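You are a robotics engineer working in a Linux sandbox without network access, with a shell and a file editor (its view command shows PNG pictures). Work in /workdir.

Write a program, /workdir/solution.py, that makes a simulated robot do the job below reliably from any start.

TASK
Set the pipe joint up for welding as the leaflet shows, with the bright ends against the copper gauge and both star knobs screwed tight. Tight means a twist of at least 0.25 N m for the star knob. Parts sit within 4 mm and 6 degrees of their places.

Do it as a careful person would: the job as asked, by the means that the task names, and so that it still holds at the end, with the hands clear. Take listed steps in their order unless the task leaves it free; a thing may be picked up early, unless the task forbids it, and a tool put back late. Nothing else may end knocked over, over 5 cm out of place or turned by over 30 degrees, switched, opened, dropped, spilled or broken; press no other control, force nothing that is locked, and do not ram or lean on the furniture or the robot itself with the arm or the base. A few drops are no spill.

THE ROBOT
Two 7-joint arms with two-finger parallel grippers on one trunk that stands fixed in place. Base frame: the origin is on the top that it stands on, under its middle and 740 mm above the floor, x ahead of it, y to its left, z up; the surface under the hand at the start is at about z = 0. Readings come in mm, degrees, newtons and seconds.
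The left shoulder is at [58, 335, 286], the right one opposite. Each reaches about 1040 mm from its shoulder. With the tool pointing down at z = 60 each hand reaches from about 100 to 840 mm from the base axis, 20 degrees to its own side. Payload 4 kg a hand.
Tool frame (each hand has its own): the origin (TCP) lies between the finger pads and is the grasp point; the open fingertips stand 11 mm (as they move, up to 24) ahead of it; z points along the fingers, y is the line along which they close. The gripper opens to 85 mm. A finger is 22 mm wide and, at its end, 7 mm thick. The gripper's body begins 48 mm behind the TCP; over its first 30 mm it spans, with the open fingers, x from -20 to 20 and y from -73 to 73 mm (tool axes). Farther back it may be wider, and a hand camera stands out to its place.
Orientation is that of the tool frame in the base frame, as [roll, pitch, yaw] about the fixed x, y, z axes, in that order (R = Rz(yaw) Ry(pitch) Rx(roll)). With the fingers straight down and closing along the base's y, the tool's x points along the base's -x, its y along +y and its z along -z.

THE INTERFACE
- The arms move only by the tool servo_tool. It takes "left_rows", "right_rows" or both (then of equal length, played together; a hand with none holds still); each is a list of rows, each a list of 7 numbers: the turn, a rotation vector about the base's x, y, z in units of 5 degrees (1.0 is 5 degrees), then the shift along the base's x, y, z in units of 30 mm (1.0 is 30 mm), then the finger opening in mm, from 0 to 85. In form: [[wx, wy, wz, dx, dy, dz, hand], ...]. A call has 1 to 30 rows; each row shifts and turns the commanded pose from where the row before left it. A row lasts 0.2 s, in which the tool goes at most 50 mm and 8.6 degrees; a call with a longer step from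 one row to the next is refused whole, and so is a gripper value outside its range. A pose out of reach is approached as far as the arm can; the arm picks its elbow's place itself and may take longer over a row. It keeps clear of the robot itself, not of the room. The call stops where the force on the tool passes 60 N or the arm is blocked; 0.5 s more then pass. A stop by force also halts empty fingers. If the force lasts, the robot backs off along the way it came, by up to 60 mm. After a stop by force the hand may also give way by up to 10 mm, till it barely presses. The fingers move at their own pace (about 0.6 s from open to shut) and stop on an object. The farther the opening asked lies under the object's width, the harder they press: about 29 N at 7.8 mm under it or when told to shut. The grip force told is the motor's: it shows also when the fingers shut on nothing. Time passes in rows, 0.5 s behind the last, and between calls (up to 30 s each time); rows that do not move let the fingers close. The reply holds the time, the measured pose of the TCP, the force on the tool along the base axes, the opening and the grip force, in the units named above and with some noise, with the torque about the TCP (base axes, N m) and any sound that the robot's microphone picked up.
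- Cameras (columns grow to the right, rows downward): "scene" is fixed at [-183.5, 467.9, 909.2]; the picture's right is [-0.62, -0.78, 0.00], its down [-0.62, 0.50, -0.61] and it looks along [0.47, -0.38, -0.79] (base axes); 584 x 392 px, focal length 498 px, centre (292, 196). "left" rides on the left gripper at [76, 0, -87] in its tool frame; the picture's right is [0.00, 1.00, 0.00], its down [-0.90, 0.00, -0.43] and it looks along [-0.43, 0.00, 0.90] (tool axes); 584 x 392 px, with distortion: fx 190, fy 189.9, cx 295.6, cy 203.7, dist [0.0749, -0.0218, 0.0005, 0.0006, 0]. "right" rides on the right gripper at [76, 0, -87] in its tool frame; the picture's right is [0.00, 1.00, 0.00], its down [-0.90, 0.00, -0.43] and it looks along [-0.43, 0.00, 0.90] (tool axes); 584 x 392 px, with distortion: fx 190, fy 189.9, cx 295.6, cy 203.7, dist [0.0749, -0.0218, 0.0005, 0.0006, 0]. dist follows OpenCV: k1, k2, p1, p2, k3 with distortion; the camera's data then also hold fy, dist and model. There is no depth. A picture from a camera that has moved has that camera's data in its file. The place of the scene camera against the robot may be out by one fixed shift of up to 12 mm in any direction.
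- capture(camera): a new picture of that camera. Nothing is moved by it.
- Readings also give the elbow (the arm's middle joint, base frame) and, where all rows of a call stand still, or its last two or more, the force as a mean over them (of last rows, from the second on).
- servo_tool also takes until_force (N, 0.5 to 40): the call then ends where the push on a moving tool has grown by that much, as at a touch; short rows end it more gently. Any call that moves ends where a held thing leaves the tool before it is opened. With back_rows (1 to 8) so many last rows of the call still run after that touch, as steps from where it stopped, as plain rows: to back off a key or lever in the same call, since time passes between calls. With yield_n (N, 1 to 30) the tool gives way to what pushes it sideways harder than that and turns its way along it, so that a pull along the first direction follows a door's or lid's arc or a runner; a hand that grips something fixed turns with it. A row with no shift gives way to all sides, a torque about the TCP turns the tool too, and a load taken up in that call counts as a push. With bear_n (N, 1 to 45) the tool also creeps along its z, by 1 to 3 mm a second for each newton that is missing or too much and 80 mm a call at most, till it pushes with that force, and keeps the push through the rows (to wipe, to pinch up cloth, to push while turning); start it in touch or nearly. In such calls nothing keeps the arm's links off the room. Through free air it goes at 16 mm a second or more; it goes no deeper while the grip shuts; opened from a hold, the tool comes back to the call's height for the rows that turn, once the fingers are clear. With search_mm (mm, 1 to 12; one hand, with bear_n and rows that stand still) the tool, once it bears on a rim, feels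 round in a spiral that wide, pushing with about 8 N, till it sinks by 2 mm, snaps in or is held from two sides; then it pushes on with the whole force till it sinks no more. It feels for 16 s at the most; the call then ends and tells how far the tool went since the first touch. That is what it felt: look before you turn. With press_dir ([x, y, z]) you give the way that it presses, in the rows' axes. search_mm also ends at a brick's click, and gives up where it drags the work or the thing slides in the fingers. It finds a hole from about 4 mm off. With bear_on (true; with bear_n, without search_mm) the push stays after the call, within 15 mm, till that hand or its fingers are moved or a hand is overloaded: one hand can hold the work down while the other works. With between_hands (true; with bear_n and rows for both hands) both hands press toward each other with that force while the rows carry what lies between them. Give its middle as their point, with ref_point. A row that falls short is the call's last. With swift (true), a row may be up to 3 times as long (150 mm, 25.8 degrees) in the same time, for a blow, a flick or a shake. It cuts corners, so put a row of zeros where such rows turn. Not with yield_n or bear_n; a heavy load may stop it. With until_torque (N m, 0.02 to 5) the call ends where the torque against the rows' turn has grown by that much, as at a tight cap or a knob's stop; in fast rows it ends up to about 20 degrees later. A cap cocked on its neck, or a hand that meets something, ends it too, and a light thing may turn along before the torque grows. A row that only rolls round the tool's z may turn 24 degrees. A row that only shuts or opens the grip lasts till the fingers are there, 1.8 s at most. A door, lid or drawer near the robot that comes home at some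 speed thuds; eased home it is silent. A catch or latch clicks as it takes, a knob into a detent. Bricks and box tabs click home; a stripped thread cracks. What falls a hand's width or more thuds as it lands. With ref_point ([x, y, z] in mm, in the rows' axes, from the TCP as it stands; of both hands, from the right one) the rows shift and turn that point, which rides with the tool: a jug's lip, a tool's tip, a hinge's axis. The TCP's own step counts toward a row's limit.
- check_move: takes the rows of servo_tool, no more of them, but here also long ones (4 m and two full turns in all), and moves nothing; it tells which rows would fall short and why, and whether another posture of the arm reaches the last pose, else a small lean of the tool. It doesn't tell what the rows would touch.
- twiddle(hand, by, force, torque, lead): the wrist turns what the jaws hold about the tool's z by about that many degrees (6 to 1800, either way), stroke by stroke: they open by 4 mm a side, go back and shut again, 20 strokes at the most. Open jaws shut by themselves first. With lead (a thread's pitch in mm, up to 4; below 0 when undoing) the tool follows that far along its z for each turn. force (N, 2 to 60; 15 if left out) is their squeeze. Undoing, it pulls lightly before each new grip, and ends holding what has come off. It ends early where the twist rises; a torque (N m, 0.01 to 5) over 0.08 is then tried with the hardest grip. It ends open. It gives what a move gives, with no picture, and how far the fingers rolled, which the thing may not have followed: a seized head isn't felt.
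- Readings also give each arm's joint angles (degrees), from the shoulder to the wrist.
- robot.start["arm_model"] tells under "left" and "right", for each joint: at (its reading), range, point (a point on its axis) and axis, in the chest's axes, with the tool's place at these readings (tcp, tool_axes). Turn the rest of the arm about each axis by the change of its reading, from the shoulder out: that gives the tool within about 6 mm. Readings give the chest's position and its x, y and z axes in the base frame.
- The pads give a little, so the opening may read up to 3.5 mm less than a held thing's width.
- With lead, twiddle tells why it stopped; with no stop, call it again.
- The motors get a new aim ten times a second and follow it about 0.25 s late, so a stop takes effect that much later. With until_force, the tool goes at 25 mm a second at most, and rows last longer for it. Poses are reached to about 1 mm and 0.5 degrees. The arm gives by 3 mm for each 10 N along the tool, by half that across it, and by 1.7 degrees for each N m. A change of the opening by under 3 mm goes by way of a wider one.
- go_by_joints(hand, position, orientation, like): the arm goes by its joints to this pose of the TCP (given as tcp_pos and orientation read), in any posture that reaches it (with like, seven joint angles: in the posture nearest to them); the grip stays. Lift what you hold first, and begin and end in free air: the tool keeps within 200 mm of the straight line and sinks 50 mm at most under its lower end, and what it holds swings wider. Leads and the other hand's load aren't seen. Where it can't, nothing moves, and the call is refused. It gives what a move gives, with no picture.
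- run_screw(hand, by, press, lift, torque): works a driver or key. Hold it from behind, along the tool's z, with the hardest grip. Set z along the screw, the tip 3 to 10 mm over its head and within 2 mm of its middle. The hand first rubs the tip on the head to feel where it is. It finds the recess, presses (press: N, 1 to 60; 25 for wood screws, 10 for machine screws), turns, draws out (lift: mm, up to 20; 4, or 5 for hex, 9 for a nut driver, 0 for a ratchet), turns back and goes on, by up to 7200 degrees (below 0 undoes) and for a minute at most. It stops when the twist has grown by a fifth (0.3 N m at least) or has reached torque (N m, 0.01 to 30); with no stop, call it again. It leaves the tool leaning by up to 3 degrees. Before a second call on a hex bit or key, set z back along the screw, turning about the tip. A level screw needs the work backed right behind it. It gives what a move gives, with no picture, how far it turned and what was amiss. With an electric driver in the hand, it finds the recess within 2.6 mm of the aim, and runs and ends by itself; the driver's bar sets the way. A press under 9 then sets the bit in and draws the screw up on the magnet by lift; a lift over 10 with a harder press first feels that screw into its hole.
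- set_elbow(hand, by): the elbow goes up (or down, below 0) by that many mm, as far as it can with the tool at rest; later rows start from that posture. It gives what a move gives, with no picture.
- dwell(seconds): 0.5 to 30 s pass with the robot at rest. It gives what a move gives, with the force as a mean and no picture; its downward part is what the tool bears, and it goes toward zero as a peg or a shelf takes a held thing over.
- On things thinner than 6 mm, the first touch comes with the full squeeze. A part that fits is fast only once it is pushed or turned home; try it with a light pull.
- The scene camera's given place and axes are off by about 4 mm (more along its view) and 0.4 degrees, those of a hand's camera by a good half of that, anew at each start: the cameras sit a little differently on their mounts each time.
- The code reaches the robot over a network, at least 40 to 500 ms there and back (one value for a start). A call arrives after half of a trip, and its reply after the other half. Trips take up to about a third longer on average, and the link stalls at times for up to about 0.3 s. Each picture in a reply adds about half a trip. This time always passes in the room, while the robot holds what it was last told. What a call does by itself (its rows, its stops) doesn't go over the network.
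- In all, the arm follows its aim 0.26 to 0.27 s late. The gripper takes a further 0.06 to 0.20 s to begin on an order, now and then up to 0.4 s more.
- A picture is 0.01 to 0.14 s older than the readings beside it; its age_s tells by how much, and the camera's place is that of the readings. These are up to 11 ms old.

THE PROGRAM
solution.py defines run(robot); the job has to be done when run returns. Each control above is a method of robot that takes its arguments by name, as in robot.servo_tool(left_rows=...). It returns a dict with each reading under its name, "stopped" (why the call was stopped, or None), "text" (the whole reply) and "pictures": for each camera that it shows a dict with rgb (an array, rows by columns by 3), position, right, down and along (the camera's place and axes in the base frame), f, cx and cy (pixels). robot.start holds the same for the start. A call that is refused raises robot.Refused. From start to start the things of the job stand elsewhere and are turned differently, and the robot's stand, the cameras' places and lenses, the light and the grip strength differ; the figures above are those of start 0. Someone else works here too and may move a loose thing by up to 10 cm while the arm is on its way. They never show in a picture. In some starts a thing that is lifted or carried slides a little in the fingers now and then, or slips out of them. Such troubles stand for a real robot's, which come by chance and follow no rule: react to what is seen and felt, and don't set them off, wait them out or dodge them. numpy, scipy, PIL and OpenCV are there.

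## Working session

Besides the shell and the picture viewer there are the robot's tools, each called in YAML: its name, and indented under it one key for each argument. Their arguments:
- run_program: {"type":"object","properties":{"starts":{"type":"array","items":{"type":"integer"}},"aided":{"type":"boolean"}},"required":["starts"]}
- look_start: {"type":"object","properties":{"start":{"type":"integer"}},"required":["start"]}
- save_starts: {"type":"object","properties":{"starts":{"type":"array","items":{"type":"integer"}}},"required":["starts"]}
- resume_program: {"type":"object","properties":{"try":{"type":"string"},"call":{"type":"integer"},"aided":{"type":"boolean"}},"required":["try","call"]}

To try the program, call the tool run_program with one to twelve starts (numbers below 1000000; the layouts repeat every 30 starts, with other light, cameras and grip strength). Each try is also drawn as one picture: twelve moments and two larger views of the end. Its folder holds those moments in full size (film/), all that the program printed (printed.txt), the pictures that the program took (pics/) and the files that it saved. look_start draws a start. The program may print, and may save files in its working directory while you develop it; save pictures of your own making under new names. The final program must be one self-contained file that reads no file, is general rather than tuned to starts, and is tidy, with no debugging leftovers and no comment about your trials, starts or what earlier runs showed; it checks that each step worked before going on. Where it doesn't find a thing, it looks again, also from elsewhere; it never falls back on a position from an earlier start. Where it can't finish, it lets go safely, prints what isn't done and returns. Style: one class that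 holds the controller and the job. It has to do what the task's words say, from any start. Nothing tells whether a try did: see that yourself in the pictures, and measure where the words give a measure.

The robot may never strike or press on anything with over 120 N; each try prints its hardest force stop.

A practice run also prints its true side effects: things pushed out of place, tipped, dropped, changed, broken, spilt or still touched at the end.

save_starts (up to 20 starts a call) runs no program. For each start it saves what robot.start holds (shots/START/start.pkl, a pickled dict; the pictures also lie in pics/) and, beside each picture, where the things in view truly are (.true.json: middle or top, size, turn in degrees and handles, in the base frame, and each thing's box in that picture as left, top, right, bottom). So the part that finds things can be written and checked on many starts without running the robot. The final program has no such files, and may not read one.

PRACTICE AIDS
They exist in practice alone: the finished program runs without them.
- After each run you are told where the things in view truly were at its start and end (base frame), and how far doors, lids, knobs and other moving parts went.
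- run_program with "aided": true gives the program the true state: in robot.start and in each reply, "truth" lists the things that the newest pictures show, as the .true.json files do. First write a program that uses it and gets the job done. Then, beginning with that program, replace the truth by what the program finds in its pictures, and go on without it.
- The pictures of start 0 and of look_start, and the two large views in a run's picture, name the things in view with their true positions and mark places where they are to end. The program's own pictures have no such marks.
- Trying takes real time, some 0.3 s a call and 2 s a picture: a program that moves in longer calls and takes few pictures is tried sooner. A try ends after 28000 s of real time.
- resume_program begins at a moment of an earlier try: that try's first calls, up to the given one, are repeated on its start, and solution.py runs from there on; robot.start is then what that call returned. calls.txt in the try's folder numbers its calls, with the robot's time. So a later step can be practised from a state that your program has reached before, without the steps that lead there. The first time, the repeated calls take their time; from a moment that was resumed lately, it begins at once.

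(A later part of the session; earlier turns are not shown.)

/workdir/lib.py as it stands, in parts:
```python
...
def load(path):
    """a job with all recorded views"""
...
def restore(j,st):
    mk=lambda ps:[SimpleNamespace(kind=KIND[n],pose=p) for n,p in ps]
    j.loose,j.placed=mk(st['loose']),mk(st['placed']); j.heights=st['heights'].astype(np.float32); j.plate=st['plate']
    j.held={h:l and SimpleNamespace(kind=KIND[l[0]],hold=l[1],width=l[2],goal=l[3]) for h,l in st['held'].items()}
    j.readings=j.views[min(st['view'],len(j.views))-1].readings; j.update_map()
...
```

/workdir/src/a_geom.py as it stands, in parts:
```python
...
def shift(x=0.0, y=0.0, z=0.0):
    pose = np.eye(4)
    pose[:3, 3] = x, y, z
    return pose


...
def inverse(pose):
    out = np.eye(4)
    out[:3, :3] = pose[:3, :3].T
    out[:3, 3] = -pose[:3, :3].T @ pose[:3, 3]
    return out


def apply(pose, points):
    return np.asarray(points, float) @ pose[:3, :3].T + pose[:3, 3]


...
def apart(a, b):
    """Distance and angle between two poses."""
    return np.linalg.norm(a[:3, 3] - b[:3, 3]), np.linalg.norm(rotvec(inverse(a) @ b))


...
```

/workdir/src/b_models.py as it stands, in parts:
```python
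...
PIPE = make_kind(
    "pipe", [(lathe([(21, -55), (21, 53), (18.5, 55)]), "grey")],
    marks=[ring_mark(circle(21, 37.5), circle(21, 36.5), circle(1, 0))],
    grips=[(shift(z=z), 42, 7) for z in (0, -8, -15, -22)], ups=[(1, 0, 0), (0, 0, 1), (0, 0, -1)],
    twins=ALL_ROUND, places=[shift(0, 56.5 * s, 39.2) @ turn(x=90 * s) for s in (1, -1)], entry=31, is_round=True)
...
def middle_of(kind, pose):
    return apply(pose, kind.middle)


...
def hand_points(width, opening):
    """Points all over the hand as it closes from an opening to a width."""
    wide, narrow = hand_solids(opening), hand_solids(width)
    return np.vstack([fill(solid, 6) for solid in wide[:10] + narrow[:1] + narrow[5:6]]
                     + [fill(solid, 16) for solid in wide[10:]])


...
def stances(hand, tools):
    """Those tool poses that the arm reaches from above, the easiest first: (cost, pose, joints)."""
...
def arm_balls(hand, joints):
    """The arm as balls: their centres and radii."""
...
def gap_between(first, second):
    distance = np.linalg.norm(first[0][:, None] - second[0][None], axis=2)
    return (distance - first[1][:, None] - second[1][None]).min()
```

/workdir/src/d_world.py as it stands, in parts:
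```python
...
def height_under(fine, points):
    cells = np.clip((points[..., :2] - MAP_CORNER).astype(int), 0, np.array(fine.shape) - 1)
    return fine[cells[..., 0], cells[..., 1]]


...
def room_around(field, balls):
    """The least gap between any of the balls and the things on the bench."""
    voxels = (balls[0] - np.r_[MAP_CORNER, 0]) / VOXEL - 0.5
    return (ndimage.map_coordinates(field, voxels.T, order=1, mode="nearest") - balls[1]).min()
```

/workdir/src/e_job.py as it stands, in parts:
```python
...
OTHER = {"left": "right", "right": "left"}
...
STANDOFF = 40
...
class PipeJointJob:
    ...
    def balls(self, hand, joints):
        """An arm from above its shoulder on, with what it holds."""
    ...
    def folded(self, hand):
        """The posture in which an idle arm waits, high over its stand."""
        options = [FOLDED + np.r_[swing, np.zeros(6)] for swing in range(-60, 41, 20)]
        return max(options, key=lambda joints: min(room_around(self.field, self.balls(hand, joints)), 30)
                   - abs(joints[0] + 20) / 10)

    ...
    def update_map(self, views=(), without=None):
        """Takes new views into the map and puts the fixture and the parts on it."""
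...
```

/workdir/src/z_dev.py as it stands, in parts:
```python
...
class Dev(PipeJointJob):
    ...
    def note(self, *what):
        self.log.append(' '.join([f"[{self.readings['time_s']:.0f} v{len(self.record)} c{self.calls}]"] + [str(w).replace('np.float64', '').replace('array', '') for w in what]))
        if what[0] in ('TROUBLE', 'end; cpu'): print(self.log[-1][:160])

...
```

```bash
cd /workdir && cat runs/010_start1/log.txt | cut -c1-220; ls runs/010_start1
```

```text
[8 v4 c4] posture off left [ 37.7  -0.3   0.  125.6 -36.6  56.2 103.6] [ 27.1   0.  -10.6 125.2 -36.2  56.5 103.3]
[93 v18 c44] calibrated [15, 12, 12, 16, 18, 12] [-0.5  2.7 -0.  -0.   0.  -0.  -0.5  0.7 -1.9 -0.  -0.   0.2 -2.6  0.4 -1.6  0.  -0.2  0.1] 0.16 [299.5 -50.3  30. ] -0.045450002632368106
[93 v18 c44] found vee block [405.8 416.   29.7] 0.88
[93 v18 c44] found vee block [ 135.6 -248.8   32.1] 0.77
[93 v18 c44] found stop pin [127.9 168.   40.4] 0.86
[93 v18 c44] found stop pin [ 394.5 -425.9   49.7] 0.82
[93 v18 c44] found gauge [388.8 317.   55.9] 0.86
[93 v18 c44] found pipe [308.6 209.3  30.3] 0.88
[93 v18 c44] found pipe [ 303.8 -295.8   30.4] 0.88
[93 v18 c44] found clamp strap [ 384.4 -300.6   25. ] 0.99
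[93 v18 c44] found clamp strap [388.7 209.4  25.1] 0.94
[93 v18 c44] found star knob [ 449.6 -357.6   19.5] 0.9
[93 v18 c44] found star knob [288.9 386.3  17.8] 0.73
[133 v20 c48] locate vee block [405.8 416.   29.7] [(([407.1, 414.9,  31.5]), 0.92)]
[133 v20 c48] plan vee block left True [1.6 1.  1. ] 50 68 [-0.   0.2 -1. ] [-0.  -0.3 -1. ] [   2.8   34.4    0.   122.5   30.4   29.2 -127.3] [ 53.5  35.6   0.  114.2 -26.7  20.1  60.8]
[143 v21 c53] last look ((0.38724515850359587), (0.11118361345435708)) 0.63
[147 v21 c55] gripped 50.2 19.6 [0.4 1.1 1.3] [0.0, -0.4, 1.3]
[174 v23 c66] in hand 2 0.69 (([1.3, 0.4, 0.8]), ([-0.8, -0.1,  0.7]))
[174 v23 c66] holes 14 0.85
[187 v23 c72] touch [ 0.2 -0.1  0.7] [-0.1, -0.5, -2.2] True
[188 v23 c73] pressed [ 0.3 -0.5  0.4] [-0.8, 1.8, 4.8]
[193 v25 c78] verify vee block 0.94 [ 0.3 -0.2  0.1] 0.7
[210 v27 c85] locate vee block [ 135.6 -248.8   32.1] [(([ 135.8, -248.8,   31.5]), 0.93)]
[210 v27 c85] plan vee block left True [1.6 0.2 0.9] 50 68 [-0.2  0.1 -1. ] [ 0.   0.3 -1. ] [ 73.8  59.8   0.   59.8 -13.3  69.6 -50.1] [61.2 43.4  0.  95.   8.7 55.1 23. ]
[227 v28 c92] last look ((0.9895121891714833), (0.20404495662398947)) 0.74
[232 v28 c94] gripped 49.7 20.0 [ 0.7 -0.4 -0.4] [0.5, -0.6, 1.2]
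[244 v30 c101] in hand 2 0.8 (([-0.8,  0.4,  4.3]), ([-0.2,  3.5,  0.2]))
[244 v30 c101] holes 17 0.87
[255 v30 c108] touch [ 0.1  0.4 15.7] [0.1, 1.6, -2.2] True
[256 v30 c109] pressed [ 0.3 -0.8 14.9] [-1.5, 0.2, 6.6]
[262 v30 c110] searched [ 0.3  2.6 -1.1] st touch: [0.1, 3.2, -15.9]
chest position: [0.1, 0.1, 285.8]
chest axes: [[1.0, 0.0, 0.0], [0.0, 1.0, 0.0], [0.0, 0.0, 1.0]]
stopped in row 4 (left hand): it sank and bears again, or is held from two sides; the commanded pose is now the measured one
[266 v32 c115] verify vee block 0.63 [ 0.3  0.4 -0.9] 0.3
[284 v34 c123] locate stop pin [127.9 168.   40.4] [(([127.4, 168.3,  38.4]), 0.89)]
[284 v34 c123] plan stop pin right True [0.  0.2 0.2] 24 42 [-0.2  0.2 -1. ] [ 0.2  0.1 -1. ] [ 74.7  39.1   0.  105.4 -25.1  28.7  73.4] [ 67.6  34.7   0.  111.5  26.8  27.1 -75.9]
[296 v35 c128] last look ((0.49534338237797126), (0.024059806630325)) 0.99
[300 v35 c130] gripped 23.9 19.6 [0.2 0.3 0.3] [-0.2, 0.6, 0.0]
[316 v37 c137] in hand 2 0.72 (([ 0.3,  0.1, -0.4]), ([-0.1,  0.3, -0. ]))
[316 v37 c137] holes 12 1.09
[325 v37 c142] touch [-0.2  0.1  0.7] [0.1, 0.2, -1.8] True
[326 v37 c143] pressed [0.  0.5 0.3] [-1.6, -2.0, 6.5]
[331 v39 c148] verify stop pin 0.86 [ 0.2 -0.   0.6] 0.9
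[347 v41 c156] locate stop pin [ 394.5 -425.9   49.7] [(([ 395.2, -426.5,   47.8]), 0.86)]
[347 v41 c156] plan stop pin right True [0.  0.  0.1] 24 42 [-0. -0. -1.] [-0. -0. -1.] [-15.8  28.9   0.  123.3   0.6  28.   58.3] [ 32.9  23.2   0.  134.5   0.   22.3  27.1]
[366 v42 c164] last look ((0.5980326190403257), (0.006910307085065703)) 0.85
[370 v42 c166] gripped 24.1 20.0 [-0.3 -0.3  0.4] [-0.6, -0.2, -0.2]
[381 v44 c173] in hand 2 0.63 (([ 0.5,  0. , -1.3]), ([ 0. ,  0.1, -0. ]))
[381 v44 c173] holes 13 1.55
[392 v44 c180] touch [-0.3 -0.3  1.2] [0.3, -0.8, -2.4] True
[394 v44 c181] pressed [-0.  -0.2  0.9] [-0.9, -1.3, 5.0]
[398 v46 c186] verify stop pin 0.97 [ 0.1 -0.4  1.8] 1.0
[415 v48 c194] locate gauge [388.8 317.   55.9] []
[422 v49 c197] locate gauge [388.8 317.   55.9] [(([389. , 317.9,  53.9]), 0.88)]
[422 v49 c197] plan gauge left True [0. 0. 0.] 3 21 [ 0.  0. -1.] [-0. -0. -1.] [  2.5  22.1   0.  125.1   1.2  32.7  -3.7] [ 57.8  31.    0.  101.3  -0.   47.7 -57.7]
[438 v50 c204] last look ((0.9196939563797), (0.1204753471830988)) 0.78
[442 v50 c206] gripped 2.8 15.2 [-0.   0.3  0.1] [-0.6, 0.6, -0.5]
[454 v52 c213] in hand 2 0.72 (([ 0.6,  0.7, -2.5]), ([0.1, 0.4, 0.4]))
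[454 v52 c213] holes 15 0.64
[465 v52 c220] touch [ 0.3 -0.2  0.3] [-0.5, -0.4, 0.9] True
[466 v52 c221] pressed [ 0.4 -1.   0.2] [-1.9, 2.1, 8.3]
[471 v54 c226] verify gauge 0.58 [ 0.  -0.4 -2.3] 1.2
[482 v56 c231] locate pipe [308.6 209.3  30.3] [(([308.6, 209.3,  30.6]), 0.85)]
[482 v56 c231] plan pipe right True [1.5 0.  0.7] 42 60 [-0. -0. -1.] [-0. -0. -1.] [66.2 55.9  0.  66.   0.1 58.3 23.6] [ 56.2  33.4   0.  107.3   0.   39.3  33.7]
[501 v57 c240] last look ((0.544326450698171), (0.3360825731000024)) 0.9
[505 v57 c242] gripped 41.8 19.7 [ 0.2 -0.6 -1.3] [-0.3, -0.1, -0.4]
[518 v59 c250] in hand 2 0.58 (([-0.3,  0.2,  0.2]), ([-0. ,  0.1, -0.2]))
[518 v59 c250] holes 10 1.43
[518 v59 c250] TROUBLE the pipe has slid too far in the fingers
[550 v61 c264] locate pipe [ 303.8 -295.8   30.4] [(([ 304.4, -296. ,   30.6]), 0.91)]
[550 v61 c264] plan pipe left True [1.5 0.2 0.7] 42 60 [ 0.  0. -1.] [-0. -0. -1.] [69.5 68.6  0.  37.   0.2 74.9 24. ] [62.4 41.7  0.  89.2 -0.  49.  27.6]
[571 v62 c274] last look ((0.4279234205928786), (0.14327542762172973)) 0.94
[575 v62 c276] gripped 42.4 19.0 [-0.3 -0.3 -0.4] [0.9, 1.5, 0.9]
[588 v64 c283] in hand 2 0.66 (([ 0.1,  0.5, -0. ]), ([0. , 0.7, 0.4]))
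[588 v64 c283] holes 8 0.41
[588 v64 c283] TROUBLE the pipe has slid too far in the fingers
[614 v66 c296] locate pipe [146.  -69.6  21.8] [(([146.8, -70.2,  21.8]), 0.82)]
[614 v66 c296] plan pipe left True [1.5 0.  0.7] 42 60 [ 0.  0. -1.] [-0. -0. -1.] [ 75.1  36.9   0.  114.3   0.8  28.8  74.7] [ 51.5  29.4   0.  115.9  -0.   34.7  38.5]
[634 v67 c303] last look ((0.9904125713242805), (0.2441739446436171)) 0.77
[638 v67 c305] gripped 42.7 20.1 [ 0.8  0.2 -0.8] [0.6, -1.1, 0.1]
[648 v69 c312] in hand 2 0.79 (([-0.5,  0.5,  0.9]), ([-0. , -0.1,  0.1]))
[648 v69 c312] holes 8 1.27
[665 v69 c322] touch [ 0.6 -0.2  1.1] [0.3, 0.4, -2.2] True
[666 v69 c323] pressed [ 0.6 -0.3  1. ] [-1.3, 0.5, 4.0]
[671 v71 c328] verify pipe 0.65 [ 0.4  1.1 -1.1] 0.3
[685 v73 c334] locate pipe [150.4  54.5  21.7] [(([147.4,  51.6,  20.8]), 0.76)]
[685 v73 c334] plan pipe right True [1.5 0.  0.7] 42 60 [-0.  0. -1.] [-0. -0. -1.] [ 74.1  34.9   0.  120.6  -2.   23.8  48. ] [ 40.   23.3   0.  129.    0.   27.7  49.9]
[702 v74 c341] last look ((0.7491595457515958), (0.1976100616479283)) 0.66
[706 v74 c343] gripped 41.8 19.6 [0.3 0.1 0.5] [0.1, -0.3, 1.1]
[718 v76 c350] in hand 2 0.69 (([ 1. , -0.1,  0.9]), ([-0. , -2.8,  0.1]))
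[718 v76 c350] holes 9 1.53
[733 v76 c357] touch [ 0.7 -0.2  0.9] [0.2, -0.2, -2.9] True
[734 v76 c358] pressed [ 0.9 -0.2  0.6] [0.7, -1.8, 4.7]
[739 v78 c363] verify pipe 0.63 [ 0.2 -1.  -0.2] 0.9
[747 v80 c367] locate clamp strap [ 384.4 -300.6   25. ] [(([ 384.8, -300.9,   25.1]), 0.96)]
[747 v80 c367] plan clamp strap right True [0.  0.1 0.7] 24 42 [ 0.  0. -1.] [-0. -0. -1.] [  4.3  31.    0.  129.1  -0.2  19.5  82.5] [ 50.   30.4   0.  105.8   0.   43.8 -50.1]
[757 v81 c371] last look ((0.1590558630958947), (0.049700889693710934)) 0.98
[761 v81 c373] gripped 23.9 20.2 [-0.7 -0.5 -0.1] [0.6, 0.2, 0.8]
[781 v83 c382] in hand 2 0.9 (([ 0.6,  0.4, -0.6]), ([ 0.2,  0.6, -0.1]))
[781 v83 c382] holes 7 0.91
[792 v83 c387] touch [1.  0.6 2.6] [0.1, 0.6, -2.4] True
[793 v83 c388] pressed [1.2 0.9 1.9] [-1.2, -0.9, 5.7]
[798 v85 c393] verify clamp strap 0.8 [1.8 1.1 3. ] 0.8
[814 v87 c400] locate clamp strap [388.7 209.4  25.1] [(([389.6, 209.2,  25.2]), 0.75)]
[814 v87 c400] plan clamp strap right True [0.  0.  0.7] 24 42 [-0.  0. -1.] [-0. -0. -1.] [57.8 58.4  0.  61.2 -1.3 60.9 32.7] [ 39.7  23.6   0.  119.    0.   37.4 -39.8]
[829 v88 c407] last look ((0.5664936984393284), (0.14786497684896194)) 0.95
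[833 v88 c409] gripped 23.9 19.9 [-0.  -0.  -0.7] [1.6, 0.4, -0.3]
[848 v90 c418] in hand 2 0.96 (([0.8, 0.5, 0.1]), ([0.2, 0.7, 0. ]))
[848 v90 c418] holes 4 0.79
[858 v90 c423] touch [-0.3  0.1  1.7] [0.0, 0.3, -1.6] True
[860 v90 c424] pressed [0.1 0.5 1.3] [-1.5, 0.7, 5.3]
[864 v92 c429] verify clamp strap 0.82 [0.6 0.4 1.9] 1.5
[877 v94 c434] locate star knob [ 449.6 -357.6   19.5] [(([ 450.3, -357.7,   19.2]), 0.78)]
[877 v94 c434] plan star knob right True [0. 0. 0.] 38 56 [ 0.  0. -1.] [-0. -0. -1.] [ -4.7  35.9   0.  116.8  -1.6  27.2  85.5] [ 49.2  28.3   0.  103.    0.   48.7  10.8]
[890 v95 c438] last look ((0.20054696623678045), (0.009984369725138756)) 0.82
[894 v95 c440] gripped 38.6 19.2 [0.2 0.1 0.3] [-0.3, 0.4, -0.7]
[912 v97 c449] in hand 2 0.74 (([ 1.4,  0.4, -2.1]), ([ 0.2, -0.2,  0. ]))
[912 v97 c449] holes 8 1.53
[919 v97 c454] touch [-0.9  0.1 11.2] [-0.3, 0.5, 0.6] True
[920 v97 c455] pressed [-0.7  0.3 11.2] [-2.0, -1.6, 8.5]
[924 v97 c456] searched [0.8 0.8 2.3] st touch: [1.5, 0.4, -8.7]
chest position: [0.1, 0.1, 285.8]
chest axes: [[1.0, 0.0, 0.0], [0.0, 1.0, 0.0], [0.0, 0.0, 1.0]]
stopped in row 4 (right hand): it sank and bears again, or is held from two sides; the commanded pose is now the measured one
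[928 v99 c461] verify star knob 0.69 [0.8 0.4 2.3] 0.9
[991 v99 c468] twiddle [ 0.6  0.5 -2.1] -156.6 55.6 None 44.3, 103.8, -28.5, 54.6, -156.6]
right_elbow: [116.7, -101.5, 635.4]
chest position: [0.1, 0.1, 285.8]
chest axes: [[1.0, 0.0, 0.0], [0.0, 1.0, 0.0], [0.0, 0.0, 1.0]]
fingers rolled: 720.0
strokes: 5
[1052 v99 c469] twiddle [ 0.7  0.6 -3.9] -156.1 55.6 None  45.0, 104.0, -29.3, 54.6, -156.1]
right_elbow: [114.5, -98.1, 630.8]
chest position: [0.1, 0.1, 285.8]
chest axes: [[1.0, 0.0, 0.0], [0.0, 1.0, 0.0], [0.0, 0.0, 1.0]]
fingers rolled: 720.0
strokes: 5
[1114 v99 c470] twiddle [ 0.2  0.3 -5.5] -155.7 55.6 None  45.1, 104.1, -29.5, 54.5, -155.7]
right_elbow: [110.4, -97.7, 631.0]
chest position: [0.1, 0.1, 285.8]
chest axes: [[1.0, 0.0, 0.0], [0.0, 1.0, 0.0], [0.0, 0.0, 1.0]]
fingers rolled: 720.0
strokes: 5
[1137 v99 c471] twiddle [ 0.5  0.6 -5.9] -32.2 55.6 the twist at the wrist rose to the torque asked for 2, 651.5]
chest position: [0.1, 0.1, 285.8]
chest axes: [[1.0, 0.0, 0.0], [0.0, 1.0, 0.0], [0.0, 0.0, 1.0]]
fingers rolled: 11.0
strokes: 2
stopped: the twist at the wrist rose to the torque asked for
[1141 v101 c476] verify star knob 0.61 [-0.   0.1  0.9] 0.4
[1160 v103 c485] locate star knob [288.9 386.3  17.8] [(([290.1, 385.6,  10.5]), 0.73)]
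[1160 v103 c485] plan star knob right True [0.  0.2 0.2] 38 56 [ 0.   0.3 -1. ] [ 0.1  0.2 -1. ] [70.2 66.4  0.  47.3 -5.6 52.5 22.4] [ 29.5  15.9   0.  127.7 -23.3  27.8  65.3]
[1168 v104 c491] last look ((0.21453724120130555), (0.009346370785252356)) 0.86
[1172 v104 c493] gripped 37.9 19.6 [-0.7  0.7 -0.3] [0.1, -0.2, -0.8]
[1189 v106 c502] in hand 2 0.75 (([-1. ,  0.1,  5.7]), ([ 0.1, -0.6,  0. ]))
[1189 v106 c502] holes 9 0.44
[1197 v106 c507] touch [ 0.6 -0.   1.4] [0.0, 0.9, -0.1] True
[1199 v106 c508] pressed [ 0.5 -0.   1.4] [0.6, -1.7, 6.9]
[1203 v108 c513] verify star knob 0.64 [ 0.4 -0.4  1.1] 1.0
[1269 v108 c519] twiddle [ 0.4  0.8 -2.1] -144.1 57.3 None 52.1, 117.6, -28.4, 48.0, -144.1]
right_elbow: [107.6, -140.6, 658.3]
chest position: [0.1, 0.1, 285.8]
chest axes: [[1.0, 0.0, 0.0], [0.0, 1.0, 0.0], [0.0, 0.0, 1.0]]
fingers rolled: 720.0
strokes: 5
[1330 v108 c520] twiddle [-0.   0.5 -4.4] -145.0 56.2 None 52.4, 117.8, -28.2, 47.5, -145.0]
right_elbow: [111.0, -135.3, 657.4]
chest position: [0.1, 0.1, 285.8]
chest axes: [[1.0, 0.0, 0.0], [0.0, 1.0, 0.0], [0.0, 0.0, 1.0]]
fingers rolled: 720.0
strokes: 5
[1391 v108 c521] twiddle [ 0.4  1.  -6.9] -144.5 56.2 None 52.8, 117.5, -28.6, 47.8, -144.5]
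right_elbow: [110.0, -132.2, 652.8]
chest position: [0.1, 0.1, 285.8]
chest axes: [[1.0, 0.0, 0.0], [0.0, 1.0, 0.0], [0.0, 0.0, 1.0]]
fingers rolled: 720.0
strokes: 5
[1416 v108 c522] twiddle [ 0.6  0.8 -6.9] -64.1 56.2 the twist at the wrist rose to the torque asked for 6, 668.7]
chest position: [0.1, 0.1, 285.8]
chest axes: [[1.0, 0.0, 0.0], [0.0, 1.0, 0.0], [0.0, 0.0, 1.0]]
fingers rolled: 62.0
strokes: 3
stopped: the twist at the wrist rose to the torque asked for
[1420 v110 c527] verify star knob 0.56 [-0.3  0.2 -0.1] 0.3
[1427 v110 c529] end; cpu 83
calls.txt
film
film.png
log.txt
pics
printed.txt
record.pkl
solution.py
```

View /workdir/runs/010_start1/film.png

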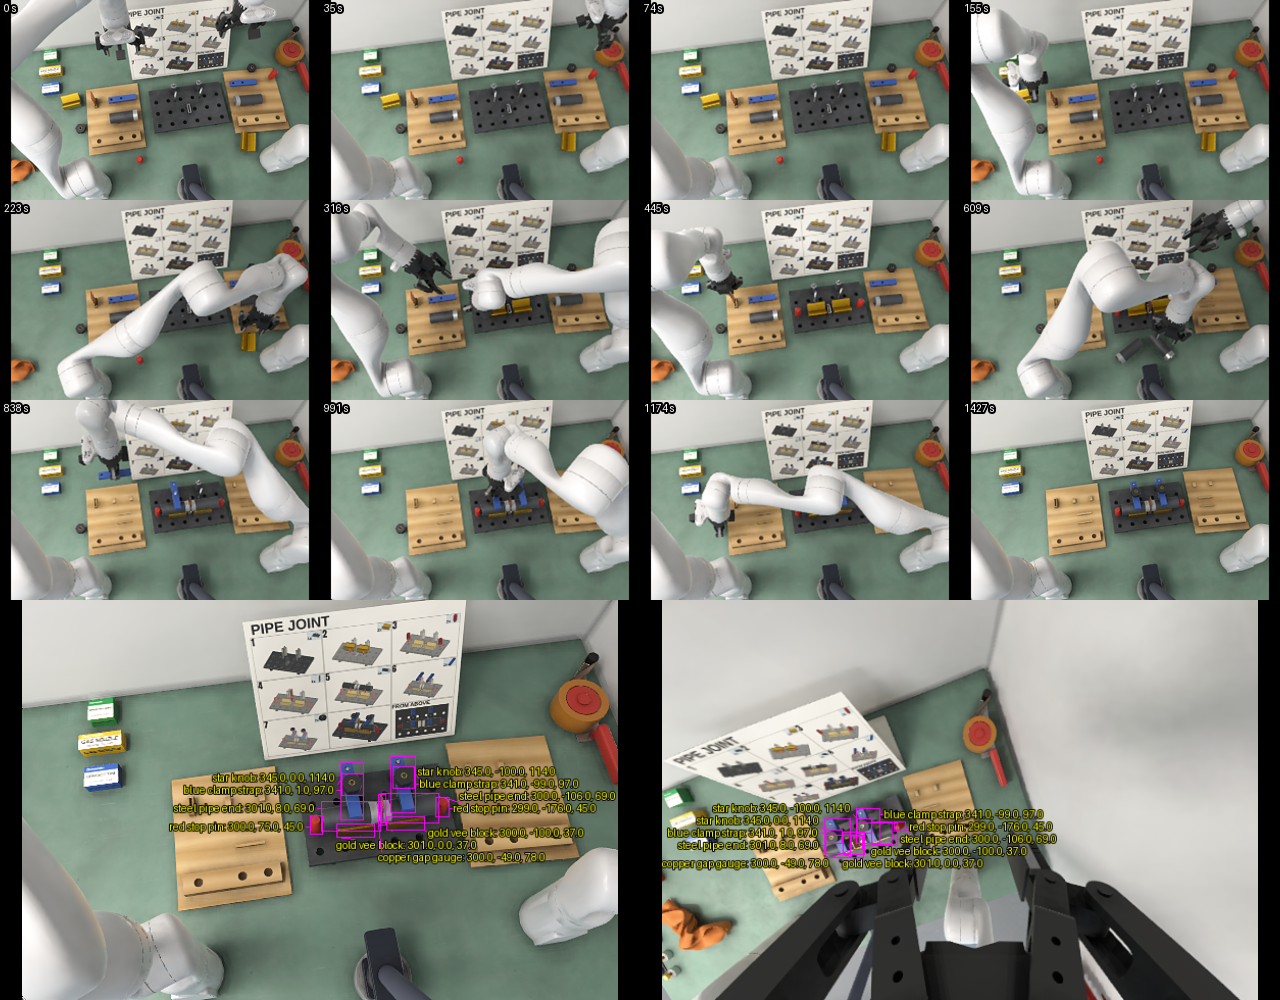

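```bash
cd /workdir && cat runs/010_start1/printed.txt; head -20 runs/010_start1/calls.txt | cut -c1-200; ls -la --time-style=full-iso runs/ runs/010_start1; cat tab.py mont.py t9.py; nproc; free -g
```

```text
[518 v59 c250] TROUBLE the pipe has slid too far in the fingers
[588 v64 c283] TROUBLE the pipe has slid too far in the fingers
[1427 v110 c529] end; cpu 83
1 3.1 s go_by_joints
2 5.5 s go_by_joints
3 5.7 s capture
4 8.1 s go_by_joints
5 8.3 s capture
6 12.3 s go_by_joints
7 15.8 s go_by_joints
8 18.4 s go_by_joints
9 21.0 s go_by_joints
10 21.1 s capture
11 23.8 s go_by_joints
12 24.1 s capture
13 26.3 s go_by_joints
14 26.5 s capture
15 29.3 s go_by_joints
16 29.5 s capture
17 31.8 s go_by_joints
18 34.6 s go_by_joints
19 34.9 s capture
20 37.2 s go_by_joints
runs/:
total 48
drwxr-xr-x 12 agent agent 4096 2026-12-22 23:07:17.045577647 +0000 .
drwxr-xr-x  8 agent agent 4096 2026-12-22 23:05:07.414437525 +0000 ..
drwxr-xr-x  3 agent agent 4096 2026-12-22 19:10:19.283016102 +0000 002_start1
drwxr-xr-x  4 agent agent 4096 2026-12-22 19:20:48.803039111 +0000 004_start1
drwxr-xr-x  4 agent agent 4096 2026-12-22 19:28:37.815056253 +0000 005_start5
drwxr-xr-x  4 agent agent 4096 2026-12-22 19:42:22.523086395 +0000 006_start1
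drwxr-xr-x  4 agent agent 4096 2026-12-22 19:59:29.711123938 +0000 007_start1
drwxr-xr-x  4 agent agent 4096 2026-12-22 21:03:50.805306955 +0000 008_start0
drwxr-xr-x  4 agent agent 4096 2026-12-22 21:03:51.897306995 +0000 008_start14
drwxr-xr-x  4 agent agent 4096 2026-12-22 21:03:36.637306437 +0000 008_start9
drwxr-xr-x  4 agent agent 4096 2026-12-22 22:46:53.061532912 +0000 009_start1
drwxr-xr-x  4 agent agent 4096 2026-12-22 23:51:56.049675563 +0000 010_start1

runs/010_start1:
total 88540
drwxr-xr-x  4 agent agent     4096 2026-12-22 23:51:56.049675563 +0000 .
drwxr-xr-x 12 agent agent     4096 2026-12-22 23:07:17.045577647 +0000 ..
-rw-r--r--  1 agent agent    12088 1970-01-01 00:00:00.000000000 +0000 calls.txt
drwxr-xr-x  2 agent agent     4096 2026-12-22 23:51:56.001675561 +0000 film
-rw-r--r--  1 agent agent  1579075 1970-01-01 00:00:00.000000000 +0000 film.png
-rw-r--r--  1 agent agent    12438 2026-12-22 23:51:06.517278689 +0000 log.txt
drwxr-xr-x  2 agent agent    12288 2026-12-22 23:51:01.256540283 +0000 pics
-rw-r--r--  1 agent agent      157 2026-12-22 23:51:06.513673752 +0000 printed.txt
-rw-r--r--  1 agent agent 88946474 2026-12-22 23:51:06.553673754 +0000 record.pkl
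-rw-r--r--  1 agent agent    77370 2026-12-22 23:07:17.050430568 +0000 solution.py
import json,glob,pickle
import numpy as np
def truth(s):
    out=[]
    for c in ['scene','left','right']:
        for t in json.load(open(f'shots/{s}/pics/000_{c}.true.json'))['things']:
            if not any(o['name']==t['name'] and np.allclose(o['centre'],t['centre'],atol=2) for o in out): out.append(t)
    return out
if __name__=='__main__':
    names=['fixture plate','leaflet','fixture parts board','gold vee block','red stop pin','star knob']
    for n in names:
        print(n)
        for s in range(30):
            print(' ',s,' | '.join(f"{int(t['centre'][0])},{int(t['centre'][1])},{int(t['centre'][2])} y{int(t['yaw'])} t{t['tilt']}" for t in sorted(truth(s),key=lambda t:-t['centre'][1]) if t['name']==n))
    print(set((t['name'],tuple(t['size'])) for s in range(30) for t in truth(s)))
    print(set(k for s in range(30) for t in truth(s) for k in t))
import sys,cv2,numpy as np
def mont(ims,cols,out,sc=1):
    ims=[cv2.resize(i,None,fx=sc,fy=sc,interpolation=cv2.INTER_CUBIC) if sc!=1 else i for i in ims]
    h=max(i.shape[0] for i in ims); w=max(i.shape[1] for i in ims)
    ims=[cv2.copyMakeBorder(i,0,h-i.shape[0],0,w-i.shape[1],cv2.BORDER_CONSTANT) for i in ims]
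    while len(ims)%cols: ims.append(np.zeros_like(ims[0]))
    cv2.imwrite(out,np.vstack([np.hstack(ims[i:i+cols]) for i in range(0,len(ims),cols)]))
if __name__=='__main__':
    cols=int(sys.argv[1]); sc=float(sys.argv[2])
    mont([cv2.imread(f) for f in sys.argv[3:]],cols,'v/m.png',sc)
from lib import *
import sys
for path in sys.argv[1:]:
    j=load(path); j.note=lambda *a:None; j.heights[:]=UNSEEN; j.update_map(j.views[1:])
    t=time.time(); print(j.take_stock(LEAFLET_ORDER),time.time()-t)
    j.heights[:]=UNSEEN; j.update_map([v for v in j.views if v.camera!='scene']); cv2.imwrite('v/m.png',showmap(j.fine))
    for k in LEAFLET_ORDER:
        for p in [p for p in j.loose if p.kind is k]:
            j.update_map(without=p); t=time.time(); pl=j.plan(p,j.open_places(k))
            if pl is None: print(k.name,'NO PLAN',middle_of(k,p.pose)); pl=SimpleNamespace(goal=j.open_places(k)[0])
            else: print(k.name,round(time.time()-t,1),pl.hand,np.array(pl.cost),pl.width,pl.opening,pl.pick[:3,2],(pl.goal@inverse(pl.hold))[:3,2],middle_of(k,pl.hold).round())
            j.loose=[o for o in j.loose if o is not p]; j.placed.append(SimpleNamespace(kind=k,pose=pl.goal))
2
               total        used        free      shared  buff/cache   available
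Mem:               3           0           3           0           0           3
Swap:              0           0           0
```

```bash
cd /workdir && ls -la --time-style=full-iso runs/008_start*/solution.py runs/008_start*/log.txt runs/009_start1/solution.py runs/009_start1/log.txt; tail -n1 runs/008_start*/log.txt runs/009_start1/log.txt; ls runs/010_start1/pics | wc -l; ls -la --time-style=full-iso runs/010_start1/pics | sed -n '4,12p;100,104p;200,204p'; df -h /workdir | tail -1; awk '{n[$4]++; t[$4]+=$2-p; p=$2} END{for(k in n) print k,n[k],t[k]}' runs/010_start1/calls.txt
```

```text
-rw-r--r-- 1 agent agent 48920 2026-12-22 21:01:59.766751793 +0000 runs/008_start0/solution.py
-rw-r--r-- 1 agent agent 48920 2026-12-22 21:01:59.913641954 +0000 runs/008_start14/solution.py
-rw-r--r-- 1 agent agent 48920 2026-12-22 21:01:59.853044718 +0000 runs/008_start9/solution.py
-rw-r--r-- 1 agent agent  4130 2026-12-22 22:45:57.949530897 +0000 runs/009_start1/log.txt
-rw-r--r-- 1 agent agent 76380 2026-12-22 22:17:28.475332991 +0000 runs/009_start1/solution.py
==> runs/009_start1/log.txt <==
[910 v90 c282] end; cpu 338
220
-rw-r--r-- 1 agent agent    271 1970-01-01 00:00:00.000000000 +0000 000_left.json
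-rw-r--r-- 1 agent agent 307865 1970-01-01 00:00:00.000000000 +0000 000_left.png
-rw-r--r-- 1 agent agent    269 1970-01-01 00:00:00.000000000 +0000 000_right.json
-rw-r--r-- 1 agent agent 295354 1970-01-01 00:00:00.000000000 +0000 000_right.png
-rw-r--r-- 1 agent agent    196 1970-01-01 00:00:00.000000000 +0000 000_scene.json
-rw-r--r-- 1 agent agent 346269 1970-01-01 00:00:00.000000000 +0000 000_scene.png
-rw-r--r-- 1 agent agent    273 1970-01-01 00:00:00.000000000 +0000 004_left.json
-rw-r--r-- 1 agent agent 308833 1970-01-01 00:00:00.000000000 +0000 004_left.png
-rw-r--r-- 1 agent agent    274 1970-01-01 00:00:00.000000000 +0000 006_left.json
-rw-r--r-- 1 agent agent    276 1970-01-01 00:00:00.000000000 +0000 232_left.json
-rw-r--r-- 1 agent agent 301674 1970-01-01 00:00:00.000000000 +0000 232_left.png
-rw-r--r-- 1 agent agent    276 1970-01-01 00:00:00.000000000 +0000 239_left.json
-rw-r--r-- 1 agent agent 281211 1970-01-01 00:00:00.000000000 +0000 239_left.png
-rw-r--r-- 1 agent agent    274 1970-01-01 00:00:00.000000000 +0000 248_right.json
-rw-r--r-- 1 agent agent    275 1970-01-01 00:00:00.000000000 +0000 510_right.json
-rw-r--r-- 1 agent agent 309919 1970-01-01 00:00:00.000000000 +0000 510_right.png
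-rw-r--r-- 1 agent agent    277 1970-01-01 00:00:00.000000000 +0000 528_left.json
-rw-r--r-- 1 agent agent 312137 1970-01-01 00:00:00.000000000 +0000 528_left.png
-rw-r--r-- 1 agent agent    276 1970-01-01 00:00:00.000000000 +0000 529_right.json
/dev/vda        252G  1.9G   80G   3% /
twiddle 8 396.8
capture 107 26.1
go_by_joints 181 632.9
servo_tool 233 371.2ls: cannot access 'runs/008_start*/log.txt': No such file or directory
tail: cannot open 'runs/008_start*/log.txt' for reading: No such file or directory
```

```bash
cd /workdir && cat > t14.py <<'E'
from lib import *
j=load('runs/010_start1')
for m in j.R['marks']:
    if m[0]=='hold' and m[3]['held'][m[1]][0]=='pipe':
        restore(j,m[3]); hand=m[1]; load_=j.held[hand]; j.update_map()
        tools=[load_.goal@t@inverse(load_.hold) for t in load_.kind.twins]
        near=[t for t in tools if apart(t,j.tool(hand))[1]<50]
        print(hand,len(near),j.tool(hand)[:3,3], middle_of(PIPE,load_.hold))
        j.held[hand]=None
        for cost,tool,joints in stances(hand,near)[:2]:
          for dz in (0,0.5,1):
           for dy in (0,.5):
            t=tool@shift(y=dy,z=dz)
            out=[]
            for op in (46,49):
                points = np.vstack([apply(t @ shift(z=-back), hand_points(42, op)) for back in (0, STANDOFF / 2, STANDOFF)])
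                gaps=[(points[:,2]-height_under(mg,points)) for mg in j.margins]
                out.append([round(g.min(),1) for g in gaps]); w=points[gaps[1].argmin()]
            c,r=j.balls(hand,joints)
            print(round(cost,2),dy,dz,out,apply(inverse(j.plate),w),room_around(j.field,(c[:-7],r[:-7])).round(),gap_between((c,r),arm_balls(OTHER[hand],j.folded(OTHER[hand]))).round())
E
python3 t14.py 2>&1 | sed 's/np.float64//g' | head -60
```

```text
right 7 [308.6 231.9  85.8] [-21.76   0.    14.11]
0.0 0 0 [[(0.9), (0.9), (0.9), (-20.5)], [(0.9), (0.9), (0.9), (-20.0)]] [-21.    78.26  30.88] 54.0 251.0
0.0 0.5 0 [[(0.9), (0.9), (0.9), (-20.5)], [(0.9), (0.9), (0.9), (-20.0)]] [-20.5   78.26  30.88] 54.0 251.0
0.0 0 0.5 [[(0.4), (0.4), (0.4), (-21.0)], [(0.4), (0.4), (0.4), (-20.5)]] [-21.    78.26  30.38] 54.0 251.0
0.0 0.5 0.5 [[(0.4), (0.4), (0.4), (-21.0)], [(0.4), (0.4), (0.4), (-20.5)]] [-20.5   78.26  30.38] 54.0 251.0
0.0 0 1 [[(-0.1), (-0.1), (-0.1), (-21.5)], [(-0.1), (-0.1), (-0.1), (-21.0)]] [-21.    78.26  29.88] 54.0 251.0
0.0 0.5 1 [[(-0.1), (-0.1), (-0.1), (-21.5)], [(-0.1), (-0.1), (-0.1), (-21.0)]] [-20.5   78.26  29.88] 54.0 251.0
0.75 0 0 [[(-3.3), (-6.1), (-6.1), (-6.1)], [(-4.1), (-6.1), (-6.1), (-6.1)]] [-24.89  78.26  23.91] 55.0 224.0
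0.75 0.5 0 [[(-6.0), (-6.0), (-6.0), (-6.0)], [(-6.0), (-6.0), (-6.0), (-6.0)]] [-24.41  78.26  24.04] 55.0 224.0
0.75 0 0.5 [[(-3.8), (-6.6), (-6.6), (-6.6)], [(-4.6), (-6.6), (-6.6), (-6.6)]] [-24.76  78.26  23.43] 55.0 224.0
0.75 0.5 0.5 [[(-6.4), (-6.4), (-6.4), (-6.4)], [(-6.4), (-6.4), (-6.4), (-6.4)]] [-24.28  78.26  23.56] 55.0 224.0
0.75 0 1 [[(-4.3), (-7.1), (-7.1), (-7.1)], [(-5.0), (-7.1), (-7.1), (-7.1)]] [-24.63  78.26  22.95] 55.0 224.0
0.75 0.5 1 [[(-6.9), (-6.9), (-6.9), (-6.9)], [(-6.9), (-6.9), (-6.9), (-6.9)]] [-24.15  78.26  23.08] 55.0 224.0
left 7 [ 302.6 -318.2   86.2] [-22.25   0.    15.02]
0.0 0 0 [[(1.8), (1.8), (1.8), (-15.6)], [(1.8), (1.8), (1.8), (-15.1)]] [-21.   -67.75  31.79] 49.0 184.0
0.0 0.5 0 [[(1.8), (1.8), (1.8), (-15.6)], [(1.8), (1.8), (1.8), (-15.1)]] [-21.5  -67.75  31.79] 49.0 184.0
0.0 0 0.5 [[(1.3), (1.3), (1.3), (-16.1)], [(1.3), (1.3), (1.3), (-15.6)]] [-21.   -67.75  31.29] 49.0 184.0
0.0 0.5 0.5 [[(1.3), (1.3), (1.3), (-16.1)], [(1.3), (1.3), (1.3), (-15.6)]] [-21.5  -67.75  31.29] 49.0 184.0
0.0 0 1 [[(0.8), (0.8), (0.8), (-16.6)], [(0.8), (0.8), (0.8), (-16.1)]] [-21.   -67.75  30.79] 49.0 184.0
0.0 0.5 1 [[(0.8), (0.8), (0.8), (-16.6)], [(0.8), (0.8), (0.8), (-16.1)]] [-21.5  -67.75  30.79] 49.0 184.0
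0.75 0 0 [[(-5.2), (-5.2), (-5.2), (-5.2)], [(-5.2), (-5.2), (-5.2), (-5.2)]] [-25.13 -67.75  24.8 ] 51.0 150.0
0.75 0.5 0 [[(-3.4), (-5.3), (-5.3), (-5.3)], [(-3.3), (-5.3), (-5.3), (-5.3)]] [-25.61 -67.75  24.67] 51.0 150.0
0.75 0 0.5 [[(-5.7), (-5.7), (-5.7), (-5.7)], [(-5.7), (-5.7), (-5.7), (-5.7)]] [-25.   -67.75  24.31] 51.0 150.0
0.75 0.5 0.5 [[(-5.8), (-5.8), (-5.8), (-5.8)], [(-5.8), (-5.8), (-5.8), (-5.8)]] [-25.48 -67.75  24.18] 51.0 150.0
0.75 0 1 [[(-6.2), (-6.2), (-6.2), (-6.2)], [(-6.2), (-6.2), (-6.2), (-6.2)]] [-24.87 -67.75  23.83] 51.0 150.0
0.75 0.5 1 [[(-6.3), (-6.3), (-6.3), (-6.3)], [(-6.3), (-6.3), (-6.3), (-6.3)]] [-25.35 -67.75  23.7 ] 51.0 150.0
left 0 [165.  -60.4  77.6] [22.76  0.   14.64]
Traceback (most recent call last):
  File "/workdir/t14.py", line 10, in <module>
    for cost,tool,joints in stances(hand,near)[:2]:
                            ~~~~~~~^^^^^^^^^^^
  File "src/b_models.py", line 189, in stances
    leans, rolls = np.degrees(np.arccos(np.clip(-tools[:, 2, 2], -1, 1))), np.degrees(np.arcsin(tools[:, 2, 1].clip(-1, 1)))
                                                 ~~~~~^^^^^^^^^
IndexError: too many indices for array: array is 1-dimensional, but 3 were indexed
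```

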